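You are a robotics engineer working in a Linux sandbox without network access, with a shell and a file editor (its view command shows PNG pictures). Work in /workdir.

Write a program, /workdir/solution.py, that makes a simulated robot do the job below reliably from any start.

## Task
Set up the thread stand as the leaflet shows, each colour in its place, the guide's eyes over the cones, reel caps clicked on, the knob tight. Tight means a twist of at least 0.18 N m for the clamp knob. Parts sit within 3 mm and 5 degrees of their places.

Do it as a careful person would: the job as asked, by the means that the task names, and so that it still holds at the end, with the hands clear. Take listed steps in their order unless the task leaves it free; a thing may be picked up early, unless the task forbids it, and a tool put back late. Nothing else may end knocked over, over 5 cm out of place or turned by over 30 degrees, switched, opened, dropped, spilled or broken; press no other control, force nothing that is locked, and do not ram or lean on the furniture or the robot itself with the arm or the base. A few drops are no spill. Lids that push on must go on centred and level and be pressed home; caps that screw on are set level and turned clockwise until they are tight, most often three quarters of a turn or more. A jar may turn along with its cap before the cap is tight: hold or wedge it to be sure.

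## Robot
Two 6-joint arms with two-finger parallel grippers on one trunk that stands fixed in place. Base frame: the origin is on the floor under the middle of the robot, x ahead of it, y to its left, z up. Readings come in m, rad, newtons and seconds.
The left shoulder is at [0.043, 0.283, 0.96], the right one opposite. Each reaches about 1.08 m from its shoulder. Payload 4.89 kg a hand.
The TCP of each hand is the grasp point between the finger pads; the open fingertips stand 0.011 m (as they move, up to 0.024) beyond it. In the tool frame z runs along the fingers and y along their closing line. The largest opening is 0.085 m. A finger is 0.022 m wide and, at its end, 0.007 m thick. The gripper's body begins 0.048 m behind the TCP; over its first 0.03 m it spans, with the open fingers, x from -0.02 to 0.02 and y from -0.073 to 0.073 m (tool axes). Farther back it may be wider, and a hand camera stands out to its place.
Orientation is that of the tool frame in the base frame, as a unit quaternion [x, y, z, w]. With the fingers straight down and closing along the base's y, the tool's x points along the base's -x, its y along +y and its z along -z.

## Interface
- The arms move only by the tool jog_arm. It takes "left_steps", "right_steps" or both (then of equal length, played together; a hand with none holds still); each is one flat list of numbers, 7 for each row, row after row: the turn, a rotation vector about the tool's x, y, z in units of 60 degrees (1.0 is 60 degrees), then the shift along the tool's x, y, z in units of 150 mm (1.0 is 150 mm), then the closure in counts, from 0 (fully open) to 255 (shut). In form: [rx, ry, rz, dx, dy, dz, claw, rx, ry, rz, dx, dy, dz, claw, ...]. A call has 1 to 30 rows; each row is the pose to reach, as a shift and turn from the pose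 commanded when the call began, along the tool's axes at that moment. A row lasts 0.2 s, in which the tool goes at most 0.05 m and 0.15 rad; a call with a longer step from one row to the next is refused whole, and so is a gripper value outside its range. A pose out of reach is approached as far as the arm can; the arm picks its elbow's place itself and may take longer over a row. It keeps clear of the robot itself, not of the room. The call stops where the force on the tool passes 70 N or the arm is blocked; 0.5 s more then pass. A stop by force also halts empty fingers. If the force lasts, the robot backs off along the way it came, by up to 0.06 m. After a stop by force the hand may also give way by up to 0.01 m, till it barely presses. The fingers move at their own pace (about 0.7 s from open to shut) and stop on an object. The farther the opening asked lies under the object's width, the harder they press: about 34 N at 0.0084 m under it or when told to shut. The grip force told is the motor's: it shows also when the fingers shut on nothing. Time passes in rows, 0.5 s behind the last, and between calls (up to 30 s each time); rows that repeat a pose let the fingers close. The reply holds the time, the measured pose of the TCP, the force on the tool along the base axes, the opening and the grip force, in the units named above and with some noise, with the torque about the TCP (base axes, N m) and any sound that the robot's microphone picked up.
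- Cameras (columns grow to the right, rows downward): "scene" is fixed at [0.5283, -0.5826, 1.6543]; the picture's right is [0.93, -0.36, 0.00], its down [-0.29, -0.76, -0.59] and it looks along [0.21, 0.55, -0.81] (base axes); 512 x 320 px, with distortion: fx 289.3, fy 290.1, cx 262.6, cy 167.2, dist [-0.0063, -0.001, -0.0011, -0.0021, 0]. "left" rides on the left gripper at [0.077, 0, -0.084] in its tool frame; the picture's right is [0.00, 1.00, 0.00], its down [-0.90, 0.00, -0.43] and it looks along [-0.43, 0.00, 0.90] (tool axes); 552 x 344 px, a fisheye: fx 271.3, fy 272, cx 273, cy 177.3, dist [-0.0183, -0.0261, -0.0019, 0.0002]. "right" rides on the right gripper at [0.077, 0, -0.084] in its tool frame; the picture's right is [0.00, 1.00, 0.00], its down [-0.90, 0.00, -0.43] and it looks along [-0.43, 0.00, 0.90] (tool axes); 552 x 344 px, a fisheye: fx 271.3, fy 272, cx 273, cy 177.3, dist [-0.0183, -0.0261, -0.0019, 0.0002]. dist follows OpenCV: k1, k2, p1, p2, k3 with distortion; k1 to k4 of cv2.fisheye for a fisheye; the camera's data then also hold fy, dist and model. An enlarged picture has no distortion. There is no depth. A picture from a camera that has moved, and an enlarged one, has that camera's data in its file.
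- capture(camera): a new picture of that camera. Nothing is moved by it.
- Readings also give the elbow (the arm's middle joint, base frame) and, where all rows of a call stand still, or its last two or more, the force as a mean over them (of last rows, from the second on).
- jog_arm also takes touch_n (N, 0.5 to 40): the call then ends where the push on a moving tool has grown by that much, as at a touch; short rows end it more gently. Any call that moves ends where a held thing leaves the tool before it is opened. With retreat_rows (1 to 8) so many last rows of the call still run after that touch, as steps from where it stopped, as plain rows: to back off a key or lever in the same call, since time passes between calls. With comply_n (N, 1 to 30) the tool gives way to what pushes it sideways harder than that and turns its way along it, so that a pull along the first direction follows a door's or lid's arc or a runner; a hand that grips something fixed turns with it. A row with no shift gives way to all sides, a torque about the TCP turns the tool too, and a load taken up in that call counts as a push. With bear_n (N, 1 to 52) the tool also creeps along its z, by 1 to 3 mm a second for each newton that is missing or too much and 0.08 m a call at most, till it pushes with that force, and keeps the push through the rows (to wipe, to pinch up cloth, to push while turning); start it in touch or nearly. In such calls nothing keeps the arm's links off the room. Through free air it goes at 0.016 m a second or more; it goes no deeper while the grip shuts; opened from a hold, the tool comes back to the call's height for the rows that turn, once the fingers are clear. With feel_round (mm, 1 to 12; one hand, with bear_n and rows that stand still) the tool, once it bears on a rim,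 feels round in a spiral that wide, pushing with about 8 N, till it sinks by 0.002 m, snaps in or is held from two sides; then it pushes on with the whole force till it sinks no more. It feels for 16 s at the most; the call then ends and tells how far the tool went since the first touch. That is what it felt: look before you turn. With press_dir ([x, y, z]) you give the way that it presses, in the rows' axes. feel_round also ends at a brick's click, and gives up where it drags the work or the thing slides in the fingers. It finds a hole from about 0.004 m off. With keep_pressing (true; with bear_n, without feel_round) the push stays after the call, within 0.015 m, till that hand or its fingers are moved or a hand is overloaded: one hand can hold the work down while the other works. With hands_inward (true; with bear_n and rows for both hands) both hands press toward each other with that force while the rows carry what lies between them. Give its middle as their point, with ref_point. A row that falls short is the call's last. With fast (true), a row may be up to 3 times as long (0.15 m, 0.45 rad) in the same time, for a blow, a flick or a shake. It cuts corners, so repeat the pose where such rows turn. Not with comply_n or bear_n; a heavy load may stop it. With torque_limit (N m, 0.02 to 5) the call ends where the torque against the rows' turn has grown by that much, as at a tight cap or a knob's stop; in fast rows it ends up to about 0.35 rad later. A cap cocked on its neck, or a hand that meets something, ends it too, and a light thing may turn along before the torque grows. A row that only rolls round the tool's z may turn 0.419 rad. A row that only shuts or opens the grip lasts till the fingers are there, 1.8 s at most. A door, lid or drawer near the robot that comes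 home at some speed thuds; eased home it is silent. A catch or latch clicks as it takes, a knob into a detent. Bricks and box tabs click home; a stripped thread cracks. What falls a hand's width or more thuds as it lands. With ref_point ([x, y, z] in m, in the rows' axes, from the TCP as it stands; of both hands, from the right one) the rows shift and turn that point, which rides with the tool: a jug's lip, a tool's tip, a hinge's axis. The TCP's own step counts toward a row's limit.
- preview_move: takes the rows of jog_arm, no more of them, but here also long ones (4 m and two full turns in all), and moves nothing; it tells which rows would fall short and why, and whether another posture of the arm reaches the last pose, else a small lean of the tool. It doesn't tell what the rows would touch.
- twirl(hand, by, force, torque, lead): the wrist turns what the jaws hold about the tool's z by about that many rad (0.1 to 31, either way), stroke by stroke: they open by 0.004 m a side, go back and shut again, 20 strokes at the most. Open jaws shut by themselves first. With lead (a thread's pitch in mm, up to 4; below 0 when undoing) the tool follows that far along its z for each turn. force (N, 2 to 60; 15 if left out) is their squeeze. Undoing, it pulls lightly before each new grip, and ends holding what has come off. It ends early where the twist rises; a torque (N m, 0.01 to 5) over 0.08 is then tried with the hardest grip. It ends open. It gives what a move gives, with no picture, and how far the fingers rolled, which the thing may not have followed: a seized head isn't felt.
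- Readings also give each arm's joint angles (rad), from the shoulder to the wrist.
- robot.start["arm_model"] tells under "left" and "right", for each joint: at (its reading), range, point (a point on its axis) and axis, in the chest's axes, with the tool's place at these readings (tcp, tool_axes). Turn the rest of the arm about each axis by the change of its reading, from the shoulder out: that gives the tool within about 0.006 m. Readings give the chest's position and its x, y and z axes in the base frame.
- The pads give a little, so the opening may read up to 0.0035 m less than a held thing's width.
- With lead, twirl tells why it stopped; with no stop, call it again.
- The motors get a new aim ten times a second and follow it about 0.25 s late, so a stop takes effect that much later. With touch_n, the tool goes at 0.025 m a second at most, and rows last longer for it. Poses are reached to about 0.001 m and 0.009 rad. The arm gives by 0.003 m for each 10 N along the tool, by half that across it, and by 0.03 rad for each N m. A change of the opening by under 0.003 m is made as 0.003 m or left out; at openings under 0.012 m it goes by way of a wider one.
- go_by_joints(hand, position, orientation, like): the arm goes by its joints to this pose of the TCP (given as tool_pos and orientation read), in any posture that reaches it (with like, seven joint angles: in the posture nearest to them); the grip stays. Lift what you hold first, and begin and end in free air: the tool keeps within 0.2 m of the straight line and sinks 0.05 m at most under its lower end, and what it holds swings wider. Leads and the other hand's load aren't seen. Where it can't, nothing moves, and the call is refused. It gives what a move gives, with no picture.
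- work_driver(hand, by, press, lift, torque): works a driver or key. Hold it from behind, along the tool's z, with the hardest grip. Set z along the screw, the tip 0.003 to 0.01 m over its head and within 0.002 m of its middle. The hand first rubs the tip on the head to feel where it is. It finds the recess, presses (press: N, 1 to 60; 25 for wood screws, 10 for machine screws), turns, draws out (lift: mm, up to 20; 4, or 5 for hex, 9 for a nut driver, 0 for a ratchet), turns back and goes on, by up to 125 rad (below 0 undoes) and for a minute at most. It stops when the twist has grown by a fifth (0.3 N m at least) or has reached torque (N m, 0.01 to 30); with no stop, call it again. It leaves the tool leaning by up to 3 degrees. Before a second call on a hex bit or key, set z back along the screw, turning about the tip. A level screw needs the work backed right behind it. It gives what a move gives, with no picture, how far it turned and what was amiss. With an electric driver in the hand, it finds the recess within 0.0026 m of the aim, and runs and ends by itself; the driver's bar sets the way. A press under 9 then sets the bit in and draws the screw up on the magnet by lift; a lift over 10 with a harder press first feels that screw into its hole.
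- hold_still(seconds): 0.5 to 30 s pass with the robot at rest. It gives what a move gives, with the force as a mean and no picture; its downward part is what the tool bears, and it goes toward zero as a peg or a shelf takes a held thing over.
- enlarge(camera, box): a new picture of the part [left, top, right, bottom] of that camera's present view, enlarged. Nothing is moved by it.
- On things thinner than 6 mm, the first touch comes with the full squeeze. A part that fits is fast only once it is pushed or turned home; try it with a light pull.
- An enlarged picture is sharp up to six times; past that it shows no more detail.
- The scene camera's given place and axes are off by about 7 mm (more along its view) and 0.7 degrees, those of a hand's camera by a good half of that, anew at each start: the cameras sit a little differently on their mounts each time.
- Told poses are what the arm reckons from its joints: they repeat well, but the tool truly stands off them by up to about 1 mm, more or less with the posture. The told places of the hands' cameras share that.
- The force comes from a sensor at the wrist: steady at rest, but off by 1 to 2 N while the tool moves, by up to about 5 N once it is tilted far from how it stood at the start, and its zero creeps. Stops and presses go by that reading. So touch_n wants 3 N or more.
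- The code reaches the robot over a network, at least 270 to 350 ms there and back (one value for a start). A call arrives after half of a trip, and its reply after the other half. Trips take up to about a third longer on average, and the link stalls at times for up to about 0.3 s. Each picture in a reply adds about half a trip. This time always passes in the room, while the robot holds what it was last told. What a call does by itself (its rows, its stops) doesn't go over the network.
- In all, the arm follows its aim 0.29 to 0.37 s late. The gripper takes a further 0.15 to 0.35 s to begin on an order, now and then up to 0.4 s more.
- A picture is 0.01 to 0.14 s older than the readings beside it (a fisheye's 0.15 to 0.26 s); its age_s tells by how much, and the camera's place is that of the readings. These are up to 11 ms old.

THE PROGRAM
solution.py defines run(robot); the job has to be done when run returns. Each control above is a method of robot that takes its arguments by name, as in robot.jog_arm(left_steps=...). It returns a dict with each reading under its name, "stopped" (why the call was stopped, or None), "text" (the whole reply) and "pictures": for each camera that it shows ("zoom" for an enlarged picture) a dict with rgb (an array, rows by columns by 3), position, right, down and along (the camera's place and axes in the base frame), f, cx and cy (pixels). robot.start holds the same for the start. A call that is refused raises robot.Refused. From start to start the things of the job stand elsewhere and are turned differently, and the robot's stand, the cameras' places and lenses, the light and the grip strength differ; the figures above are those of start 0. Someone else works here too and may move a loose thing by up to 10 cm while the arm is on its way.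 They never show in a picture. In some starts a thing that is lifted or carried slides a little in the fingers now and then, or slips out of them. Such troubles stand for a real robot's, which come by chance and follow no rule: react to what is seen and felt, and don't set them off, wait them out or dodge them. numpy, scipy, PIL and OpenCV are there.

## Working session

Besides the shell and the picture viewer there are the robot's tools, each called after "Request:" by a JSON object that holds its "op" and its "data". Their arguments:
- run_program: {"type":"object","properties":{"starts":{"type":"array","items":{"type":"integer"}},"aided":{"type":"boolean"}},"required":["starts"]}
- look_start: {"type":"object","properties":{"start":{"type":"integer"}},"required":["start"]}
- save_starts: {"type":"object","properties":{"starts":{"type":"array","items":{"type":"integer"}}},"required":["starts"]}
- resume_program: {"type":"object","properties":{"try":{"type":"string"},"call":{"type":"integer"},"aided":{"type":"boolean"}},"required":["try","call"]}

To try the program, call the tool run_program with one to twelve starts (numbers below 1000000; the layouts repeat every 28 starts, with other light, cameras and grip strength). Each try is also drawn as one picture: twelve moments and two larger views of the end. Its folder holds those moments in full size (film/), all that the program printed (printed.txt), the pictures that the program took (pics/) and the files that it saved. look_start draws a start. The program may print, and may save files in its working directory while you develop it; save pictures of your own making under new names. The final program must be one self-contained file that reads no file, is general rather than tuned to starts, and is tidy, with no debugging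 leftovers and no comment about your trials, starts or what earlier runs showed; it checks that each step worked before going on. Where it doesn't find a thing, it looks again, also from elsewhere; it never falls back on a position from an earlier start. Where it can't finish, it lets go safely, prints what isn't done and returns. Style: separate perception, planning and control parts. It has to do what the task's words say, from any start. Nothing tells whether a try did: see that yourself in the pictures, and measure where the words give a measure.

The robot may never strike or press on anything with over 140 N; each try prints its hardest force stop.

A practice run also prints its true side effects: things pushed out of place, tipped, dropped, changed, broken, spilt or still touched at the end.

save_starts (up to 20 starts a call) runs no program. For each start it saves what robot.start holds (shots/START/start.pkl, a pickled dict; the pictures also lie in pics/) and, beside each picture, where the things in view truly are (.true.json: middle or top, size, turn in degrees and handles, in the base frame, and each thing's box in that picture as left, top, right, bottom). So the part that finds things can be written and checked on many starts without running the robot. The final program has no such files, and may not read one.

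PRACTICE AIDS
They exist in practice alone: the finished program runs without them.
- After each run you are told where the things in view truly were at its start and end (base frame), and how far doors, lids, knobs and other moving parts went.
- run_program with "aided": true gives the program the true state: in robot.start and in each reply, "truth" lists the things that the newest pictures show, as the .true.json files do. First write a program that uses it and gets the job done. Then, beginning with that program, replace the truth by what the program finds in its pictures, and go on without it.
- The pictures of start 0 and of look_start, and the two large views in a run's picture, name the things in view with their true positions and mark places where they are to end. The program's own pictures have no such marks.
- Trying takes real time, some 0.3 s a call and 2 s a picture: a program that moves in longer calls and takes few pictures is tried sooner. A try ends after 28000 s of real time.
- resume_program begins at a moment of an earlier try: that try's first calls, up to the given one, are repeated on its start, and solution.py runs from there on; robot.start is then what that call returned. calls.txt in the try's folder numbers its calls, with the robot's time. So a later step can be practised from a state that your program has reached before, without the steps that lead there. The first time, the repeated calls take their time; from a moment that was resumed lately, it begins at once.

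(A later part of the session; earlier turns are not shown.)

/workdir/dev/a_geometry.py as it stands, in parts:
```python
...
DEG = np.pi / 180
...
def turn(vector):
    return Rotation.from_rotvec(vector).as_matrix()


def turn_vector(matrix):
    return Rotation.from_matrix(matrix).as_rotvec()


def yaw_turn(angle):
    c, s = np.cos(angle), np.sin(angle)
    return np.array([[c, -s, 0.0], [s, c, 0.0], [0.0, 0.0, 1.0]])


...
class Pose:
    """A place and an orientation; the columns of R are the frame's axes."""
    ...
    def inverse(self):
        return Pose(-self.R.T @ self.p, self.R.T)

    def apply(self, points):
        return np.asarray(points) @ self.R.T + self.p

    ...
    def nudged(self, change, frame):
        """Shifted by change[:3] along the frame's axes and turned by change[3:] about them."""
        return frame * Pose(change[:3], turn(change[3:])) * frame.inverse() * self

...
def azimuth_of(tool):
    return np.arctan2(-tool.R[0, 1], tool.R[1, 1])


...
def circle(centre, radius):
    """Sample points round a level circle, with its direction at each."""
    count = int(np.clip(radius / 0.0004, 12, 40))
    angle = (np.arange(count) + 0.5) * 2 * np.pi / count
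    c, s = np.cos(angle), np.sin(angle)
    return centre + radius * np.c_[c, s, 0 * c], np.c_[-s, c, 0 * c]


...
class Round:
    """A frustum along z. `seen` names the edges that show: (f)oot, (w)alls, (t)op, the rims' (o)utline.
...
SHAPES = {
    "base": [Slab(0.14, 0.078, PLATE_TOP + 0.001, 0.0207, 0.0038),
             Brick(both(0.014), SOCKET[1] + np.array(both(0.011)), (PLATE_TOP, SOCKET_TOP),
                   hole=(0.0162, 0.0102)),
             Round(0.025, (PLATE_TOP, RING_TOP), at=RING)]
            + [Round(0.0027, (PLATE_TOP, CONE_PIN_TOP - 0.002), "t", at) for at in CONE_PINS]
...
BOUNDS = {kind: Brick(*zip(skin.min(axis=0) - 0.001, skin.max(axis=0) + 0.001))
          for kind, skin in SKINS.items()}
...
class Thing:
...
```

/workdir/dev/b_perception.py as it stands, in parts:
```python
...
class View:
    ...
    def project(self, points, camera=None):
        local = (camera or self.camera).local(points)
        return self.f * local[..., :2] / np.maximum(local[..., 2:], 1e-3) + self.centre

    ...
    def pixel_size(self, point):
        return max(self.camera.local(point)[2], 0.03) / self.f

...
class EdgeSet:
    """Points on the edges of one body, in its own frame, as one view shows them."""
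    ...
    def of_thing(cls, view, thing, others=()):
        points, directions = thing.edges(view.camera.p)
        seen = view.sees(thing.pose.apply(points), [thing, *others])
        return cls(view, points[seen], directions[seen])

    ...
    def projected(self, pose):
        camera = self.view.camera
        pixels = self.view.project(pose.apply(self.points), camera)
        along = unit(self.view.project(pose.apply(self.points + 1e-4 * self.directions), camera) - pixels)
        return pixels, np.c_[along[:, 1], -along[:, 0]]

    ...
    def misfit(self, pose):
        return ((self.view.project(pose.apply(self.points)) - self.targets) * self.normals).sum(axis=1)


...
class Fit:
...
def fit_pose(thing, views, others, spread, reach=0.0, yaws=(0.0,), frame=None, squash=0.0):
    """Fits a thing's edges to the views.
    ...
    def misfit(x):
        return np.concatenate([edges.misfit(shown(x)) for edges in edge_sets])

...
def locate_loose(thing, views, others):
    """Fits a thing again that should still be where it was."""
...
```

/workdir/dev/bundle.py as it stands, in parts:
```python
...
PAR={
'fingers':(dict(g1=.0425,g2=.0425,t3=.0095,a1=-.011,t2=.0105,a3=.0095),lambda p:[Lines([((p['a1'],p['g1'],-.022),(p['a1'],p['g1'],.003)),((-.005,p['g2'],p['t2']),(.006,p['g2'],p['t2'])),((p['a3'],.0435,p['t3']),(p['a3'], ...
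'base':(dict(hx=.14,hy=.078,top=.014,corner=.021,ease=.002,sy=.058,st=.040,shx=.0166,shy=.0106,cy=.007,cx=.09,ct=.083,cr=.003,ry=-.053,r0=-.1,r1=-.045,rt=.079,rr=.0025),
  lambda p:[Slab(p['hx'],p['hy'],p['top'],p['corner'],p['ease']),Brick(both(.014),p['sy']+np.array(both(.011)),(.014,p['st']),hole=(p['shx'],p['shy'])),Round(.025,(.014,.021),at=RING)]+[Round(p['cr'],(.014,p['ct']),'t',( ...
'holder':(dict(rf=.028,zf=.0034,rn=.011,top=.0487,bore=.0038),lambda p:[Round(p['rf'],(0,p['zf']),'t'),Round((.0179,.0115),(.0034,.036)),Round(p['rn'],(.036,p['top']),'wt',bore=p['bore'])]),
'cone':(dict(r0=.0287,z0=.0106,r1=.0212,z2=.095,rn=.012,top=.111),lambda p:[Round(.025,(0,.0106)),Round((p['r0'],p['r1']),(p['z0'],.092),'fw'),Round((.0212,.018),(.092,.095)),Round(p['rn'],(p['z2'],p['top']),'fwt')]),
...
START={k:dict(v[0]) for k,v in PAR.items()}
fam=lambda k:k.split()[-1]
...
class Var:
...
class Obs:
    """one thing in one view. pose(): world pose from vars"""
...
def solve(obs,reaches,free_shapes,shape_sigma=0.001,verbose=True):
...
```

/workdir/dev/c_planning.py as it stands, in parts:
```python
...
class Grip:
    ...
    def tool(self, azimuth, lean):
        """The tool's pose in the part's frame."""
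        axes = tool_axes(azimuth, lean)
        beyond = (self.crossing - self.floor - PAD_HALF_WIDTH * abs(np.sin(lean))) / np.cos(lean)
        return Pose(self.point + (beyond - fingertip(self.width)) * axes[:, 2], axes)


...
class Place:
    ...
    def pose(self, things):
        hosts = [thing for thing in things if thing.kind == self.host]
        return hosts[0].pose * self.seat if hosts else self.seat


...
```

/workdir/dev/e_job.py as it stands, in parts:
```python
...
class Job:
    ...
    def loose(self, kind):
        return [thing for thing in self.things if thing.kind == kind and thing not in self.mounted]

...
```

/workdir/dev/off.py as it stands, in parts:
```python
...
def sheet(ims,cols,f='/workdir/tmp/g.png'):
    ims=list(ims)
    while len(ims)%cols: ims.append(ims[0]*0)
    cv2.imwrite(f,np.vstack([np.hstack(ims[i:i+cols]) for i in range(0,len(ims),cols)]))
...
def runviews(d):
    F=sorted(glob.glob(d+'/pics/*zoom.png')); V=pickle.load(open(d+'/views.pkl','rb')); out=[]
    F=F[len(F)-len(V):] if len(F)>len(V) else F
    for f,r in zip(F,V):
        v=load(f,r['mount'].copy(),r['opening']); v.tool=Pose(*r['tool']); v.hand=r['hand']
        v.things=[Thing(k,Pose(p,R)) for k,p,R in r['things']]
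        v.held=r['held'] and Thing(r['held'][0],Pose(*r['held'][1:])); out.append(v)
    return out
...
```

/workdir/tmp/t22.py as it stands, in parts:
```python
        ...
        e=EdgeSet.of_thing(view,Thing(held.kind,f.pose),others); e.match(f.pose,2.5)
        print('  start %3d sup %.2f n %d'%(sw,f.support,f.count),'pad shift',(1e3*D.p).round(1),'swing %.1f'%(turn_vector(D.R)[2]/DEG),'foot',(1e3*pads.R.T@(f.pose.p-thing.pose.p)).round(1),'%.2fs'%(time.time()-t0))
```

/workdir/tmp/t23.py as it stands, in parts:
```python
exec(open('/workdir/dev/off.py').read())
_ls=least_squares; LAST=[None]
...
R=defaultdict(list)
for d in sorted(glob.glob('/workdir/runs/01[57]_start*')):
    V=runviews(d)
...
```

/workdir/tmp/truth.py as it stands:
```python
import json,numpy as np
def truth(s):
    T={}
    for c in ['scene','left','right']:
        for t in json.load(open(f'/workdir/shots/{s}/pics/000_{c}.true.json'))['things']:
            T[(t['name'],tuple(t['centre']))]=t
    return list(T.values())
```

```bash
cd /workdir; cat > tmp/t24.py <<'E'
exec(open('/workdir/dev/off.py').read())
C={}; ims=[]
for a in sys.argv[1:]:
    d,i,sw,dx,dy=a.split(':'); d=glob.glob('/workdir/runs/'+d.replace('_','_start'))[0]
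    if d not in C: C[d]=runviews(d)
    v=view=C[d][int(i)]; held=view.held; others=view.things
    pads = Pose(view.tool.apply([0, 0, 0.015]), yaw_turn(azimuth_of(view.tool)) @ turn([np.pi / 2, 0, 0]))
    prior = Thing(held.kind, view.tool * held.pose)
    t1=Thing(held.kind,prior.pose.nudged([float(dx)/1e3,float(dy)/1e3,0,0,0,float(sw)*DEG],pads))
    f=fit_pose(t1,[view],others,[0.002, 0.003, 0.0005, 0.008, 0.008, 0.05],frame=pads,squash=0.03)
    D=pads.inverse()*f.pose*prior.pose.inverse()*pads
    print(a,'sup %.2f n %d'%(f.support,f.count),'pad shift',(1e3*D.p).round(1),'swing %.1f'%(turn_vector(D.R)[2]/DEG),'foot',(1e3*pads.R.T@(f.pose.p-prior.pose.p)).round(1))
    c=v.project(prior.middle); h=int(np.linalg.norm(BOUNDS[prior.kind].half)/v.pixel_size(prior.middle)*0.9); S=600/(2*h)
    M=np.array([[S,0,-S*(c[0]-h)],[0,S,-S*(c[1]-h)]])
    im=cv2.warpAffine((v.rgb[:,:,::-1]**0.8*255).astype(np.uint8),M,(600,600),flags=cv2.INTER_CUBIC)
    for t,col in ((t1,(255,200,0)),(Thing(prior.kind,f.pose),(0,255,0))):
        e=EdgeSet.of_thing(v,t,[o for o in v.things if o is not prior])
        for u in e.projected(t.pose)[0]:
            cv2.circle(im,tuple(np.round((M@np.r_[u,1])*8).astype(int)),12,col,-1,cv2.LINE_AA,3)
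    cv2.putText(im,a,(5,20),0,0.6,(255,255,0),2); ims.append(im)
sheet(ims,min(3,len(ims)))
E
python tmp/t24.py 017_57:11:-10:2:0 017_57:11:-6:1:0 017_57:11:-10:3:-2
```

```text
017_57:11:-10:2:0 sup 0.89 n 58 pad shift [-3.4  2.6  0. ] swing 0.3 foot [-3.1  2.6  0.2]
017_57:11:-6:1:0 sup 0.90 n 59 pad shift [-3.7  2.8  0. ] swing 0.6 foot [-3.2  2.8  0.2]
017_57:11:-10:3:-2 sup 0.89 n 58 pad shift [-3.2  2.5  0. ] swing 0.2 foot [-3.   2.5  0.2]
```

View /workdir/tmp/g.png

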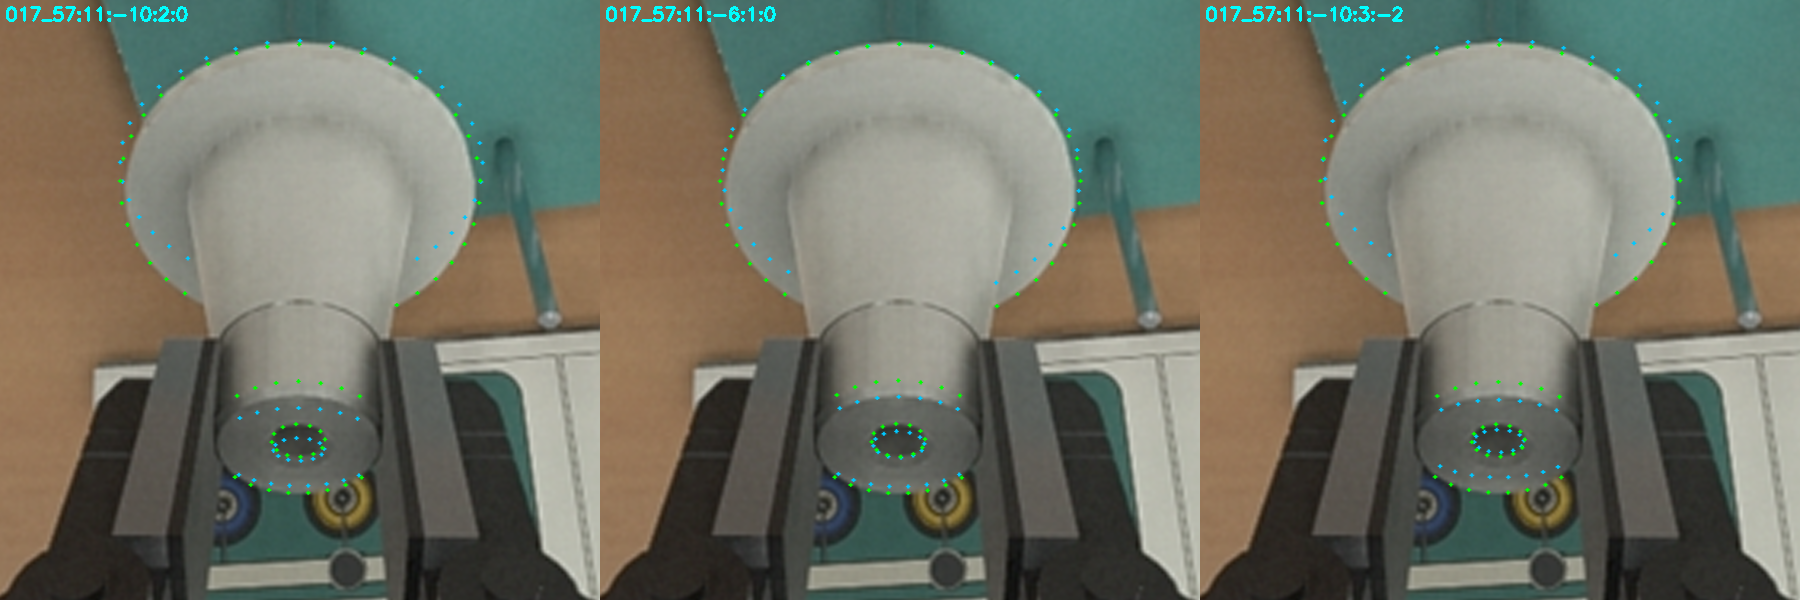

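```bash
cd /workdir; cat dev/bundle.py; cat tmp/b3.py; cat > tmp/t25.py <<'E'
# raw crops of held parts of one kind
exec(open('/workdir/dev/off.py').read())
ims=[]
for d in sorted(glob.glob('/workdir/runs/01[57]_start*')):
    V=runviews(d)
    for i,v in enumerate(V):
        if not v.held or v.held.kind!=sys.argv[1] or (i and V[i-1].held): continue
        prior=Thing(v.held.kind,v.tool*v.held.pose)
        c=v.project(prior.middle); h=int(np.linalg.norm(BOUNDS[prior.kind].half)/v.pixel_size(prior.middle)*0.85); S=400/(2*h)
        M=np.array([[S,0,-S*(c[0]-h)],[0,S,-S*(c[1]-h)]])
        im=cv2.warpAffine((v.rgb[:,:,::-1]**float(sys.argv[2])*255).astype(np.uint8),M,(400,400),flags=cv2.INTER_CUBIC)
        e=EdgeSet.of_thing(v,prior,v.things)
        for u in e.projected(prior.pose)[0]:
            cv2.circle(im,tuple(np.round((M@np.r_[u,1])*8).astype(int)),8,(0,255,0),-1,cv2.LINE_AA,3)
        cv2.putText(im,'%s:%d l%.0f'%(d[-2:],i,np.arcsin(-v.held.pose.inverse().R[2,0])/DEG),(5,20),0,0.6,(255,255,0),2); ims.append(im)
sheet(ims[:12],4 if len(ims)>6 else 3)
E
python tmp/t25.py cap 0.6
```

```text
"""joint adjustment of shape parameters, mounts and poses over recorded runs (development only)"""
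exec(open('/workdir/dev/off.py').read())
import scipy.sparse as sp, scipy.sparse.linalg as spl, os
class Lines(Brick):
    def __init__(s,L): s.L=L
    def edges(s,eye):
        for a,b in s.L:
            for m in(1,-1): yield line(np.array(a)*[1,m,1],np.array(b)*[1,m,1],0.0007)
PAR={
'fingers':(dict(g1=.0425,g2=.0425,t3=.0095,a1=-.011,t2=.0105,a3=.0095),lambda p:[Lines([((p['a1'],p['g1'],-.022),(p['a1'],p['g1'],.003)),((-.005,p['g2'],p['t2']),(.006,p['g2'],p['t2'])),((p['a3'],.0435,p['t3']),(p['a3'],.0485,p['t3']))])]),
'base':(dict(hx=.14,hy=.078,top=.014,corner=.021,ease=.002,sy=.058,st=.040,shx=.0166,shy=.0106,cy=.007,cx=.09,ct=.083,cr=.003,ry=-.053,r0=-.1,r1=-.045,rt=.079,rr=.0025),
  lambda p:[Slab(p['hx'],p['hy'],p['top'],p['corner'],p['ease']),Brick(both(.014),p['sy']+np.array(both(.011)),(.014,p['st']),hole=(p['shx'],p['shy'])),Round(.025,(.014,.021),at=RING)]+[Round(p['cr'],(.014,p['ct']),'t',(x*p['cx'],p['cy'])) for x in(-1,0,1)]+[Round(p['rr'],(.014,p['rt']),'t',(x,p['ry'])) for x in(p['r0'],p['r1'])]),
'holder':(dict(rf=.028,zf=.0034,rn=.011,top=.0487,bore=.0038),lambda p:[Round(p['rf'],(0,p['zf']),'t'),Round((.0179,.0115),(.0034,.036)),Round(p['rn'],(.036,p['top']),'wt',bore=p['bore'])]),
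'cone':(dict(r0=.0287,z0=.0106,r1=.0212,z2=.095,rn=.012,top=.111),lambda p:[Round(.025,(0,.0106)),Round((p['r0'],p['r1']),(p['z0'],.092),'fw'),Round((.0212,.018),(.092,.095)),Round(p['rn'],(p['z2'],p['top']),'fwt')]),
'reel':(dict(rf=.0151,zf0=0.002,r=.0139,z0=.004,rt=.0152,z1=.0515,top=.0542,bore=.003),lambda p:[Round(p['rf'],(p['zf0'],.0035),'f'),Round(p['r'],(p['z0'],.0515),'fw'),Round(p['rt'],(p['z1'],p['top']),'ft',bore=p['bore'])]),
'cap':(dict(rf=.014,zf=.0008,rn=.0073,top=.0146),lambda p:[Round(p['rf'],(0,p['zf']),'t'),Round(p['rn'],(.0008,p['top']),'t')]),
'cushion':(dict(r=.02,zb=0.0,rb=.019,zr=.0235,rd=.0188,zd=.0235,zt=.0355),lambda p:[Round(p['r'],(p['zb'],.02),'f'),Round(p['rb'],(.02,p['zr']),'t'),Dome(p['rd'],(p['zd'],p['zt']))]),
'knob':(dict(rs=.0085,z0=0.,r=.0142,z1=.014,top=.0245),lambda p:[Round(p['rs'],(p['z0'],.014),'fw'),Round(p['r'],(p['z1'],p['top']),'fwt')]),
'block':(dict(hx=.04,hy=.035,top=.032,corner=.004,ease=.004),lambda p:[Slab(p['hx'],p['hy'],p['top'],p['corner'],p['ease'])]),
'guide':(dict(hx=.105,hy=.009,top=.014,ease=.0015,h0=.0116,h1=.0076,ht=.014,ey=-.05,er=.006,ez=.0075),lambda p:[Slab(p['hx'],p['hy'],p['top'],.0015,p['ease']),Brick(both(.007),both(.005),(.013,p['ht']),hole=(p['h0'],p['h1']))]+[Brick(x+np.array(both(.001)),(-.044,-.009),(.006,.008)) for x,_ in CONE_PINS]+[Round(p['er'],(.0065,p['ez']),'t',(x,p['ey'])) for x,_ in CONE_PINS]),
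'mast':(dict(hx=.008,hy=.005,z0=0.,sh=.18,tx=.0055,ty=.0035,tt=.1925,r=.003),lambda p:[Brick(both(p['hx']),both(p['hy']),(p['z0'],p['sh']),'fwt'),Brick(both(p['tx']),both(p['ty']),(.18,p['tt']),'wt'),Round(p['r'],(.1925,.204),'w')]),
}
if os.path.exists('/workdir/tmp/par.pkl'):
    for k,v in pickle.load(open('/workdir/tmp/par.pkl','rb')).items(): PAR[k][0].update({a:b for a,b in v.items() if a in PAR[k][0]})
START={k:dict(v[0]) for k,v in PAR.items()}
fam=lambda k:k.split()[-1]
def install():
    for k in list(SHAPES):
        if fam(k) in PAR and k!='fingers': SHAPES[k]=PAR[fam(k)][1](PAR[fam(k)][0])
def pts(solids,eye):
    p,d=zip(*(e for s in solids for e in s.edges(eye))); return np.vstack(p),np.vstack(d)
class Var:
    def __init__(s,sigma,x=None): s.sigma=np.array(sigma,float); s.x=np.zeros(len(s.sigma)) if x is None else x; s.i=None
class Obs:
    """one thing in one view. pose(): world pose from vars"""
    def __init__(s,view,kind,pose,vars_,others=lambda:[]): s.view,s.kind,s.pose,s.vars,s.others=view,kind,pose,vars_,others
    def prepare(s,reach):
        v=s.view; P=s.pose(); s.eye=P.local(v.camera.p); f=fam(s.kind)
        p,d=pts(PAR[f][1](PAR[f][0]),s.eye)
        if f=='fingers':
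            u=v.project(P.apply(p)); s.seen=((u>8)&(u<v.size-9)).all(1)
        else: s.seen=v.sees(P.apply(p),[Thing(s.kind,P)]+s.others())
        s.e=EdgeSet.__new__(EdgeSet); s.e.view,s.e.points,s.e.directions=v,p[s.seen],d[s.seen]
        if s.seen.sum()<6: return False
        s.e.match(P,reach); return True
def solve(obs,reaches,free_shapes,shape_sigma=0.001,verbose=True):
    for reach in reaches:
        install(); use=[o for o in obs if o.prepare(reach)]
        V=[]; n=0
        for o in use:
            for v in o.vars: v.i=None
        for o in use:
            for v in o.vars:
                if v.i is None: v.i=n; n+=len(v.x); V.append(v)
        S={}
        for f in free_shapes:
            for a in PAR[f][0]: S[f,a]=n; n+=1
        rows=[];R=[];W=[]; built={}
        for (f,a) in S:
            q=dict(PAR[f][0]); q[a]+=1e-6; built[f,a]=PAR[f][1](q)
        for o in use:
            P=o.pose(); r=o.e.misfit(P); cols=[];J=[]
            for v in o.vars:
                for j in np.flatnonzero(v.sigma):
                    v.x[j]+=1e-6; J.append((o.e.misfit(o.pose())-r)/1e-6); v.x[j]-=1e-6; cols.append(v.i+j)
            keep=o.e.points
            for (f,a),c in S.items():
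                if f==fam(o.kind):
                    p=pts(built[f,a],o.eye)[0]
                    if len(p)==len(o.seen):
                        o.e.points=p[o.seen]; d=(o.e.misfit(P)-r)/1e-6
                        if np.abs(d).max()<1e5: J.append(d); cols.append(c)
            o.e.points=keep; J=np.array(J).T
            rows.append(sp.csr_matrix((J.ravel(),(np.repeat(np.arange(len(r)),len(cols)),np.tile(cols,len(r)))),shape=(len(r),n))); R.append(r); W.append(o.e.found)
        J=sp.vstack(rows).tocsr(); r=np.concatenate(R); w=np.concatenate(W); pri=np.zeros(n); x0=np.zeros(n)
        for v in V: pri[v.i:v.i+len(v.x)]=1/np.maximum(v.sigma,1e-9)**2; x0[v.i:v.i+len(v.x)]=v.x
        for (f,a),c in S.items(): pri[c]=shape_sigma**-2; x0[c]=PAR[f][0][a]-START[f][a]
        dx=np.zeros(n)
        for _ in range(5):
            rr=r+J@dx; ww=w/(1+(rr/(0.5*reach))**2)**2; N=(J.T@sp.diags(ww)@J+sp.diags(pri)).tocsc()
            dx-=spl.spsolve(N,J.T@(ww*rr)+pri*(x0+dx))
        for v in V: v.x+=dx[v.i:v.i+len(v.x)]
        for (f,a),c in S.items(): PAR[f][0][a]+=dx[c]
        rr=r+J@dx
        if verbose: print('reach',reach,'obs',len(use),'median|r| %.3f'%np.median(np.abs(rr[w>.5])),flush=True)
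    lu=spl.splu(N)
    for f in free_shapes:
        print(f,' '.join('%s=%.2f(%.2f)'%(a,1000*b,1000*np.sqrt(lu.solve(np.eye(n)[S[f,a]])[S[f,a]])) for a,b in PAR[f][0].items()))
    install(); return use
def save(): pickle.dump({k:v[0] for k,v in PAR.items()},open('/workdir/tmp/par.pkl','wb'))
def world_obs(v,thing,var,things):
    """thing standing in the world; the view's told pose has its own small error"""
    p0=thing.pose
    return Obs(v,thing.kind,lambda:p0.nudged(var.x,Pose(p0.p)).nudged(v.err.x,Pose(v.tool.p)),[var,v.err,v.mvar],lambda:[t for t in things if t is not thing])
exec(open('/workdir/dev/bundle.py').read())
PAR['reel']=(dict(rf=.015,zb=0.,r=.0138,z0=.005,rt=.015,z1=.051,top=.055,bore=.003,zh=.054),lambda p:[Round(p['rf'],(p['zb'],.004),'o',ease=0),Round(p['r'],(p['z0'],.051),'fw'),Round(p['rt'],(p['z1'],p['top']),'o',ease=0),Round(p['bore'],(.053,p['zh']),'t')])
PAR['cushion']=(dict(r=.02,z0=0.,rb=.0181,zb=.0205,rd=.0193,zd=.0235,zt=.036),lambda p:[Round(p['r'],(p['z0'],.02),'f'),Round(p['rb'],(.02,p['zb']),'t'),Dome(p['rd'],(p['zd'],p['zt']))])
for k in('reel','cushion'): START[k]=dict(PAR[k][0])
for k in list(PAR):
    if k not in('reel','cushion','fingers'): PAR[k]=({},lambda p,S=SHAPES[[x for x in SHAPES if fam(x)==k][0]]:S)
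obs=[];H=[]
for d in ['runs/015_start29','runs/015_start32','runs/015_start37','runs/016_start0','runs/016_start2','runs/016_start7','runs/012_start0']:
    V=runviews(d); zero=Var([0]*6)
    for i,v in enumerate(V):
        v.err=Var([.0003]*3+[.0005]*3); v.mvar=zero; v.i=i; v.d=d
    for i,v in enumerate(V):
        if not v.held or fam(v.held.kind) not in('reel','cushion') or V[i-1].held: continue
        k=v.held.kind; loose=[u for u in V[i-2:i] if not u.held and any(t.kind==k and np.linalg.norm(t.pose.p-u.tool.p)<.25 for t in u.things)]
        u=loose[-1]; t=[t for t in u.things if t.kind==k][0]
        P=locate_loose(t,[u],u.things).pose
        var=Var([.003,.003,.0002,0,0,0]); ground=.74
        for u in loose:
            obs.append(Obs(u,k,lambda P=P,var=var,u=u:Pose([*P.p[:2],.74]).nudged(var.x,Pose(P.p)).nudged(u.err.x,Pose(u.tool.p)),[var,u.err],lambda u=u,k=k:[x for x in u.things if x.kind!=k]))
        slide=Var([.0004,.001,.0004,.004,.006,0,.03])
        def pose(v=v,var=var,slide=slide,P=P):
            h=v.held.pose*Pose(var.x[:3]+[0,0,.74-P.p[2]])
            h=h.nudged(slide.x[:6],Pose([0,0,.015])); a=h.R[1]
            return v.tool*h*Pose(R=np.eye(3)-slide.x[6]*np.outer(a,a))
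        o=Obs(v,k,pose,[var,slide],lambda v=v:v.things); o.slide=slide; o.var=var
        if not(d.endswith('37') and i==70): obs.append(o); H.append(o)
solve(obs,(8,5,4),[]); use=solve(obs,(4,3,2,2,2),['reel','cushion'],0.0003)
for o in [o for o in use if o in H or 'cush' in o.kind]:
    print(o.view.d[-11:],o.view.i,o.kind,'%.2f'%(o.e.found*(np.abs(o.e.misfit(o.pose()))<1.5)).mean(),len(o.e.found),*( [(1000*o.slide.x).round(1),(1000*o.var.x[:3]).round(1)] if o in H else []))
ims=[]
for o in [o for o in use if 'reel' in o.kind][:6]+[o for o in use if 'cushion' in o.kind][:9]:
    v=o.view; P=o.pose(); p=P.apply(BOUNDS[o.kind].centre); c=v.project(p); h=int(np.linalg.norm(BOUNDS[o.kind].half)/v.pixel_size(p)*.9); S=380/(2*h)
    M=np.array([[S,0,-S*(c[0]-h)],[0,S,-S*(c[1]-h)]]); im=cv2.warpAffine((v.rgb[:,:,::-1]**0.8*255).astype(np.uint8),M,(380,380),flags=cv2.INTER_CUBIC)
    for u,ok in zip(o.e.projected(P)[0],(o.e.found>.5)&(np.abs(o.e.misfit(P))<1.5)): cv2.circle(im,tuple(np.round((M@np.r_[u,1])*8).astype(int)),10,(0,255,0) if ok else (0,0,255),-1,cv2.LINE_AA,3)
    ims.append(im)
sheet(ims,5)
```

View /workdir/tmp/g.png

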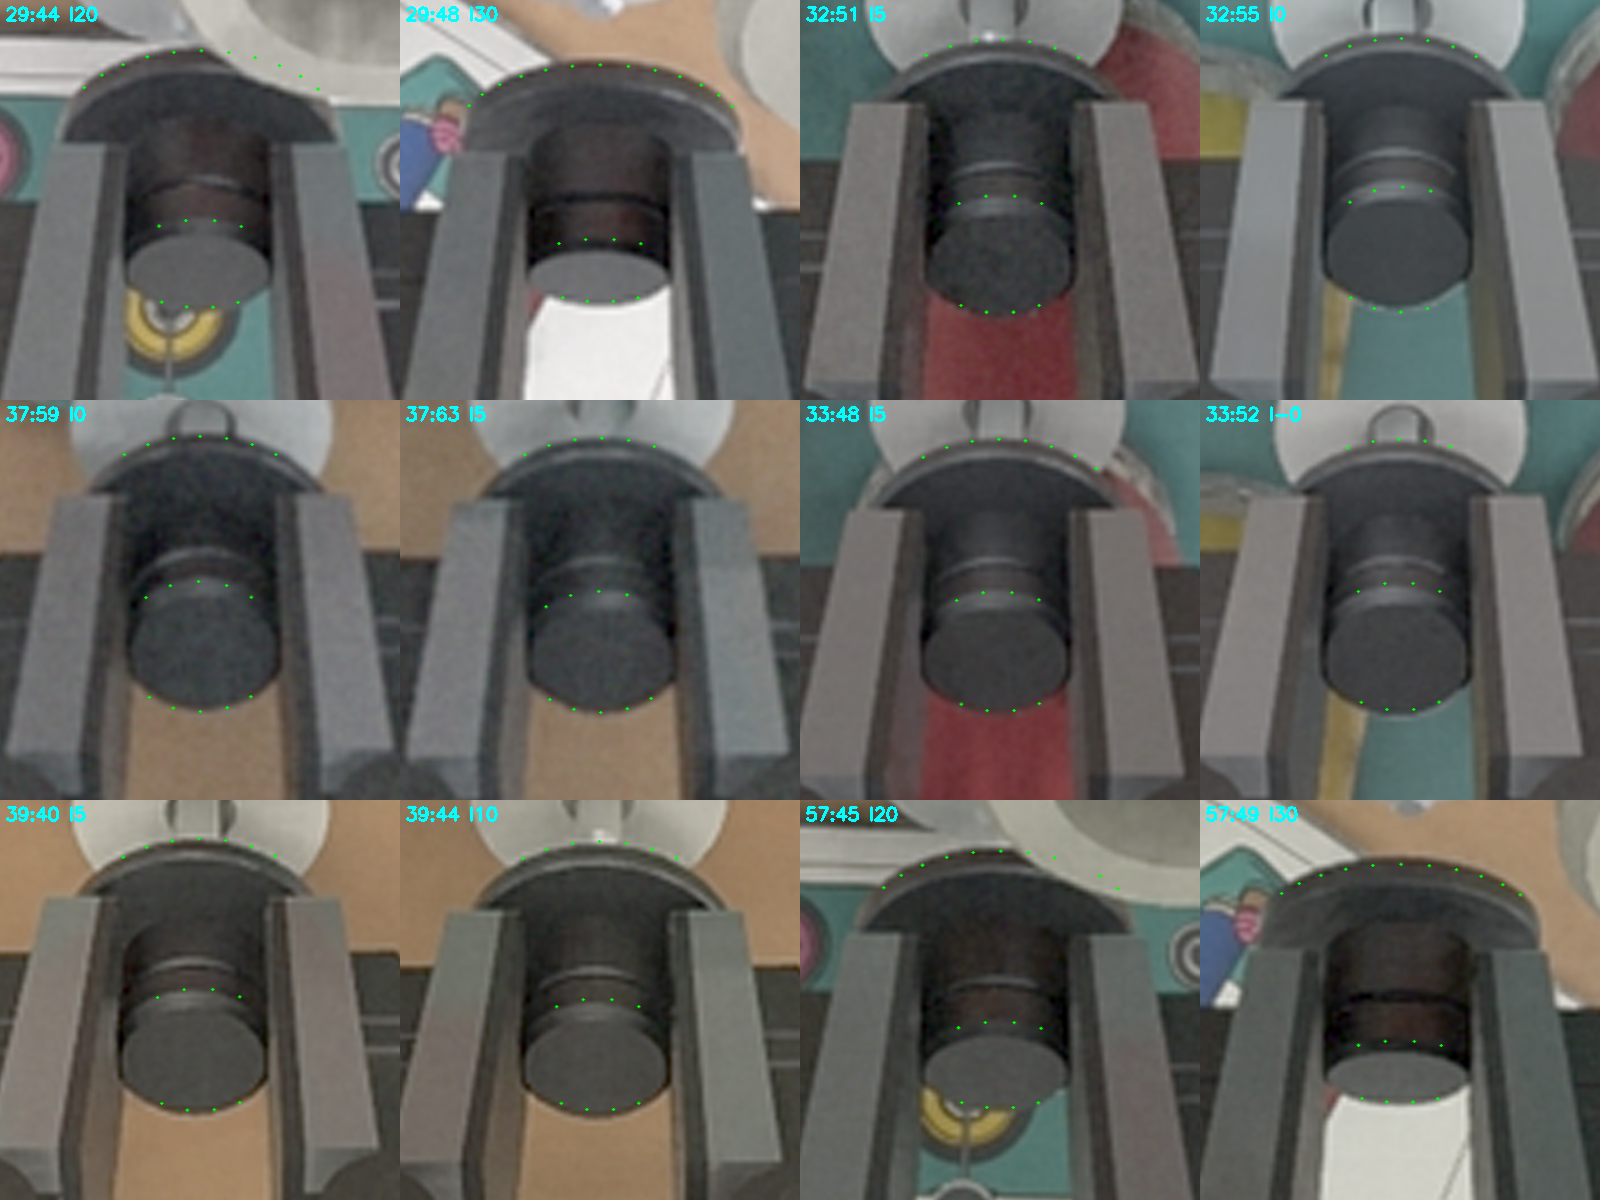

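```bash
cd /workdir; python tmp/t25.py knob 0.6; cp tmp/g.png tmp/g1.png; python tmp/t25.py holder 1.0
```

```text
(no output)
```

View /workdir/tmp/g.png

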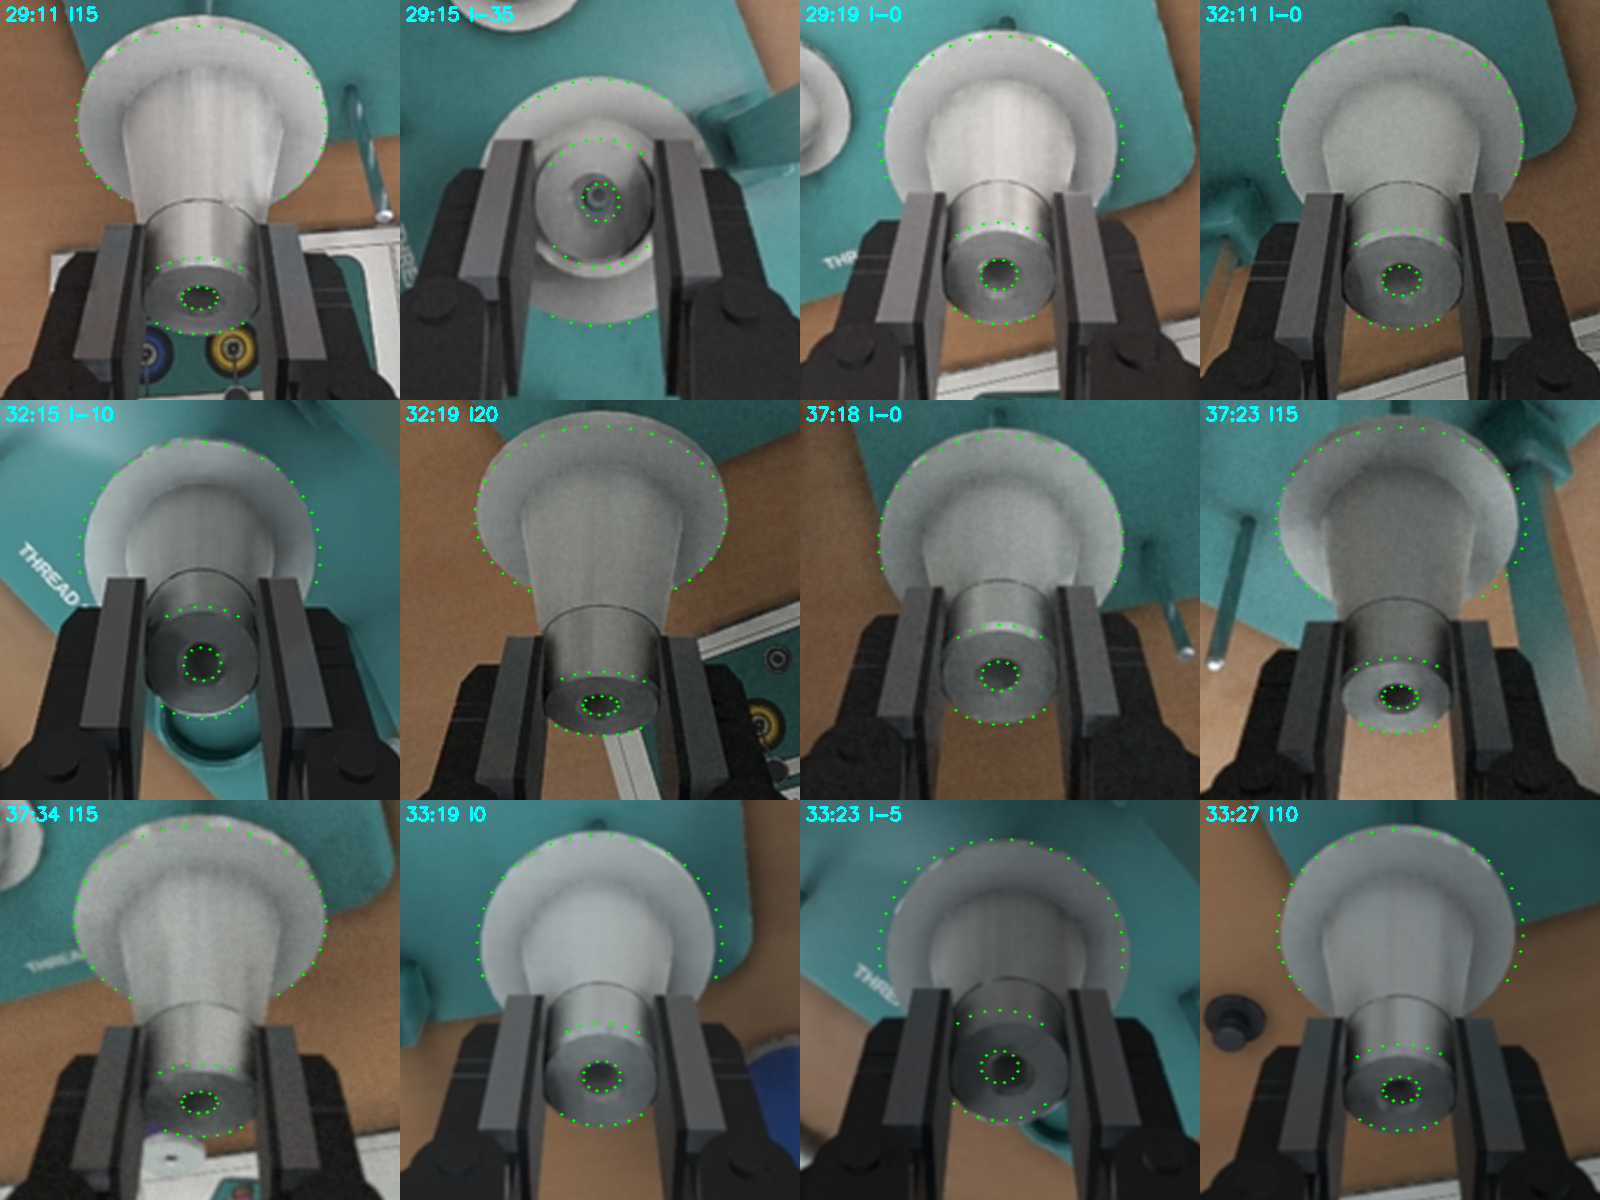

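View /workdir/tmp/g1.png

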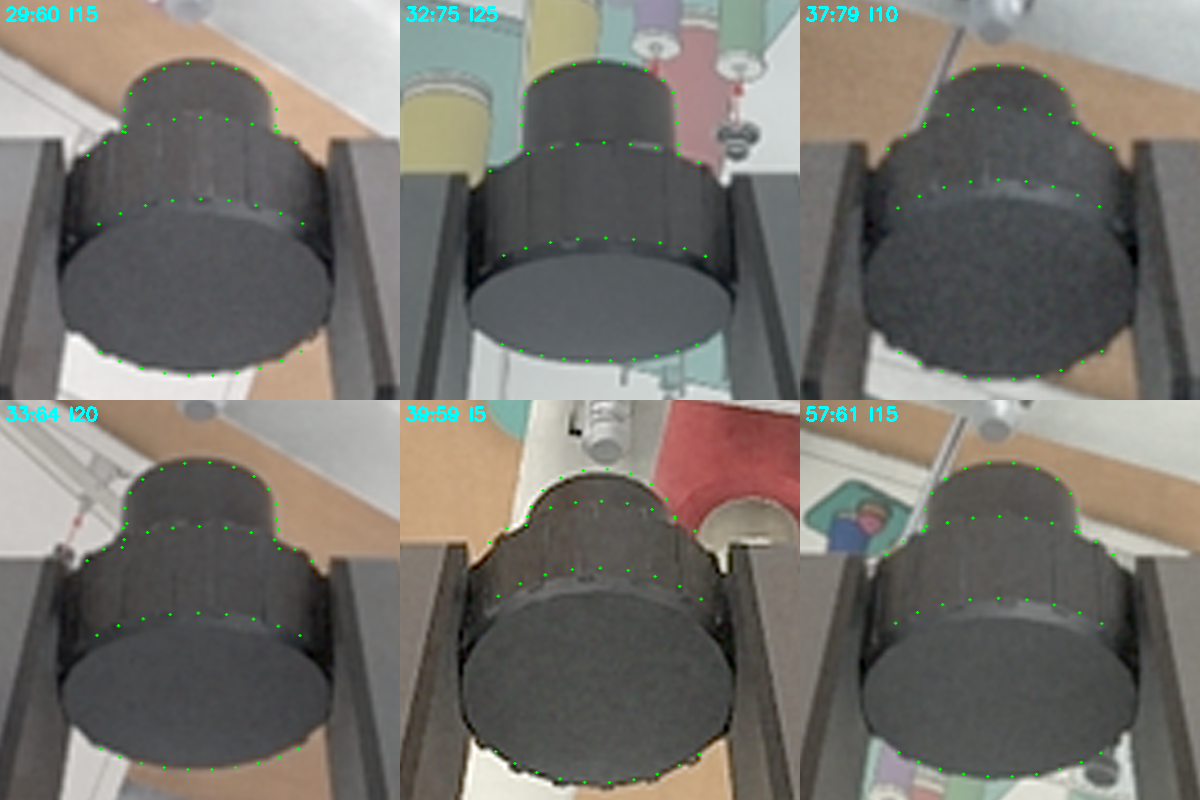

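```bash
cd /workdir; cat > tmp/b4.py <<'E'
exec(open('/workdir/dev/bundle.py').read())
PAR['holder']=(dict(rf=.028,z0=0.0003,z1=.0035,rn=.011,rt=.0102,top=.0495,bore=.0032,zb=.0487),lambda p:[Round(p['rf'],(p['z0'],p['z1']),'o'),Round((.0179,.0115),(.004,.036)),Round(p['rn'],(.036,.0485),'w'),Round(p['rt'],(.0485,p['top']),'t',bores=[(p['bore'],p['zb'])])])
PAR['cap']=(dict(rf=.014,z0=.0003,z1=.0025,rn=.0074,rt=.0066,top=.015),lambda p:[Round(p['rf'],(p['z0'],p['z1']),'o'),Round((.0125,.0073),(.003,.005)),Round(p['rn'],(.005,.014),'w'),Round(p['rt'],(.014,p['top']),'t')])
PAR['knob']=(dict(rs=.0084,z0=0.,r=.014,z1=.0133,z2=.023,rt=.0128,top=.0243),lambda p:[Round(p['rs'],(p['z0'],.0133),'fw'),Round(p['r'],(p['z1'],p['z2']),'ow'),Round(p['rt'],(.0232,p['top']),'t')])
K=('holder','cap','knob')
for k in K: START[k]=dict(PAR[k][0])
for k in list(PAR):
    if k not in K+('fingers',): PAR[k]=({},lambda p,S=SHAPES[[x for x in SHAPES if fam(x)==k][0]]:S)
obs=[];H=[]
for d in sorted(glob.glob('runs/01[567]_start*')):
    V=runviews(d); zero=Var([0]*6)
    for i,v in enumerate(V):
        v.err=Var([.0003]*3+[.0005]*3); v.mvar=zero; v.i=i; v.d=d
    for i,v in enumerate(V):
        if not v.held or fam(v.held.kind) not in K or V[i-1].held: continue
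        k=v.held.kind; loose=[u for u in V[i-2:i] if not u.held and any(t.kind==k and np.linalg.norm(t.pose.p-u.tool.p)<.25 for t in u.things)]
        u=loose[-1]; t=min([t for t in u.things if t.kind==k],key=lambda t:np.linalg.norm(t.pose.p-(u.tool*v.held.pose).p))
        P=locate_loose(t,[u],u.things).pose
        var=Var([.003,.003,.0002,0,0,0])
        for u in loose:
            obs.append(Obs(u,k,lambda P=P,var=var,u=u:Pose([*P.p[:2],.74]).nudged(var.x,Pose(P.p)).nudged(u.err.x,Pose(u.tool.p)),[var,u.err],lambda u=u,P=P:[x for x in u.things if np.linalg.norm(x.pose.p-P.p)>.01]))
        slide=Var([.0004,.001,.0004,.004,.006,0,.03 if k=='holder' else 0])
        def pose(v=v,var=var,slide=slide,P=P):
            h=v.held.pose*Pose(var.x[:3]+[0,0,.74-P.p[2]])
            h=h.nudged(slide.x[:6],Pose([0,0,.015])); a=h.R[1]
            return v.tool*h*Pose(R=np.eye(3)-slide.x[6]*np.outer(a,a))
        o=Obs(v,k,pose,[var,slide],lambda v=v:v.things); o.slide=slide; o.var=var
        obs.append(o); H.append(o)
solve(obs,(8,5,4),[]); use=solve(obs,(4,3,3,2,2,2),list(K),0.0003)
for k in K:
    print(k,'loose',np.sort([(o.e.found*(np.abs(o.e.misfit(o.pose()))<1.5)).mean() for o in use if o not in H and o.kind==k]).round(2))
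    print(k,'held',np.sort([(o.e.found*(np.abs(o.e.misfit(o.pose()))<1.5)).mean() for o in use if o in H and o.kind==k]).round(2))
    X=np.array([o.slide.x for o in use if o in H and o.kind==k])*1e3; print('   slide mean',X.mean(0).round(1),'sd',X.std(0).round(1))
ims=[]
for k in K:
  for o in [o for o in use if o.kind==k][1::7][:5]:
    v=o.view; P=o.pose(); p=P.apply(BOUNDS[o.kind].centre); c=v.project(p); h=int(np.linalg.norm(BOUNDS[o.kind].half)/v.pixel_size(p)*.9); S=320/(2*h)
    M=np.array([[S,0,-S*(c[0]-h)],[0,S,-S*(c[1]-h)]]); im=cv2.warpAffine((v.rgb[:,:,::-1]**0.7*255).astype(np.uint8),M,(320,320),flags=cv2.INTER_CUBIC)
    for u,ok in zip(o.e.projected(P)[0],(o.e.found>.5)&(np.abs(o.e.misfit(P))<1.5)): cv2.circle(im,tuple(np.round((M@np.r_[u,1])*8).astype(int)),10,(0,255,0) if ok else (0,0,255),-1,cv2.LINE_AA,3)
    ims.append(im)
sheet(ims,5)
E
time python tmp/b4.py
```

```text
reach 8 obs 144 median|r| 0.396
reach 5 obs 144 median|r| 0.369
reach 4 obs 144 median|r| 0.361
reach 4 obs 144 median|r| 0.277
reach 3 obs 144 median|r| 0.239
reach 3 obs 144 median|r| 0.234
reach 2 obs 144 median|r| 0.210
reach 2 obs 144 median|r| 0.206
reach 2 obs 144 median|r| 0.207
holder rf=27.88(0.04) z0=-0.04(0.19) z1=3.80(0.16) rn=10.99(0.03) rt=10.10(0.02) top=49.67(0.11) bore=3.29(0.02) zb=48.44(0.11)
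cap rf=13.72(0.03) z0=0.26(0.17) z1=2.84(0.16) rn=7.53(0.04) rt=7.33(0.02) top=14.88(0.14)
knob rs=8.40(0.30) z0=0.05(0.17) r=14.02(0.03) z1=13.58(0.15) z2=23.58(0.13) rt=13.99(0.03) top=23.64(0.12)
holder loose [0.76 0.78 0.78 0.78 0.79 0.81 0.81 0.81 0.83 0.83 0.84 0.85 0.86 0.86 0.86 0.87 0.87 0.87 0.88 0.88 0.88 0.88 0.88 0.89 0.89 0.89 0.9  0.9  0.9  0.9  0.91 0.91 0.91
 0.91 0.92 0.93 0.94 0.94 0.94 0.94 0.94 1.  ]
holder held [0.72 0.8  0.9  0.91 0.93 0.95 0.95 0.96 0.97 0.97 0.98 0.98 0.98 0.98 0.99 0.99 0.99 0.99 1.   1.   1.  ]
   slide mean [ 0.1  0.1 -0.   0.1  2.7  0.  15. ] sd [ 0.3  0.5  0.1  1.2  1.7  0.  19.5]
cap loose [0.8  0.8  0.81 0.82 0.83 0.83 0.84 0.84 0.84 0.84 0.84 0.85 0.86 0.87 0.87 0.88 0.88 0.88 0.88 0.88 0.89 0.9  0.9  0.9  0.9  0.91 0.91 0.93 0.93 0.93 0.94 0.95 0.96
 0.96 0.97 0.98]
cap held [0.53 0.62 0.73 0.79 0.8  0.82 0.82 0.87 0.91 0.94 0.98 0.98 0.98 0.98 0.98 0.98 0.99 1.  ]
   slide mean [-0.1 -0.  -0.   0.  -0.4  0.   0. ] sd [0.2 0.2 0.2 0.  0.4 0.  0. ]
knob loose [0.87 0.88 0.9  0.91 0.92 0.93 0.93 0.94 0.94 0.95 0.95 0.96 0.96 0.96 0.96 0.97 0.97 0.97]
knob held [0.76 0.81 0.82 0.83 0.83 0.83 0.84 0.85 0.88]
   slide mean [-0.1 -0.   0.   0.1 -1.   0.   0. ] sd [0.2 0.2 0.2 0.2 1.2 0.  0. ]
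real	0m24.094s
user	0m22.035s
sys	0m2.454s
```

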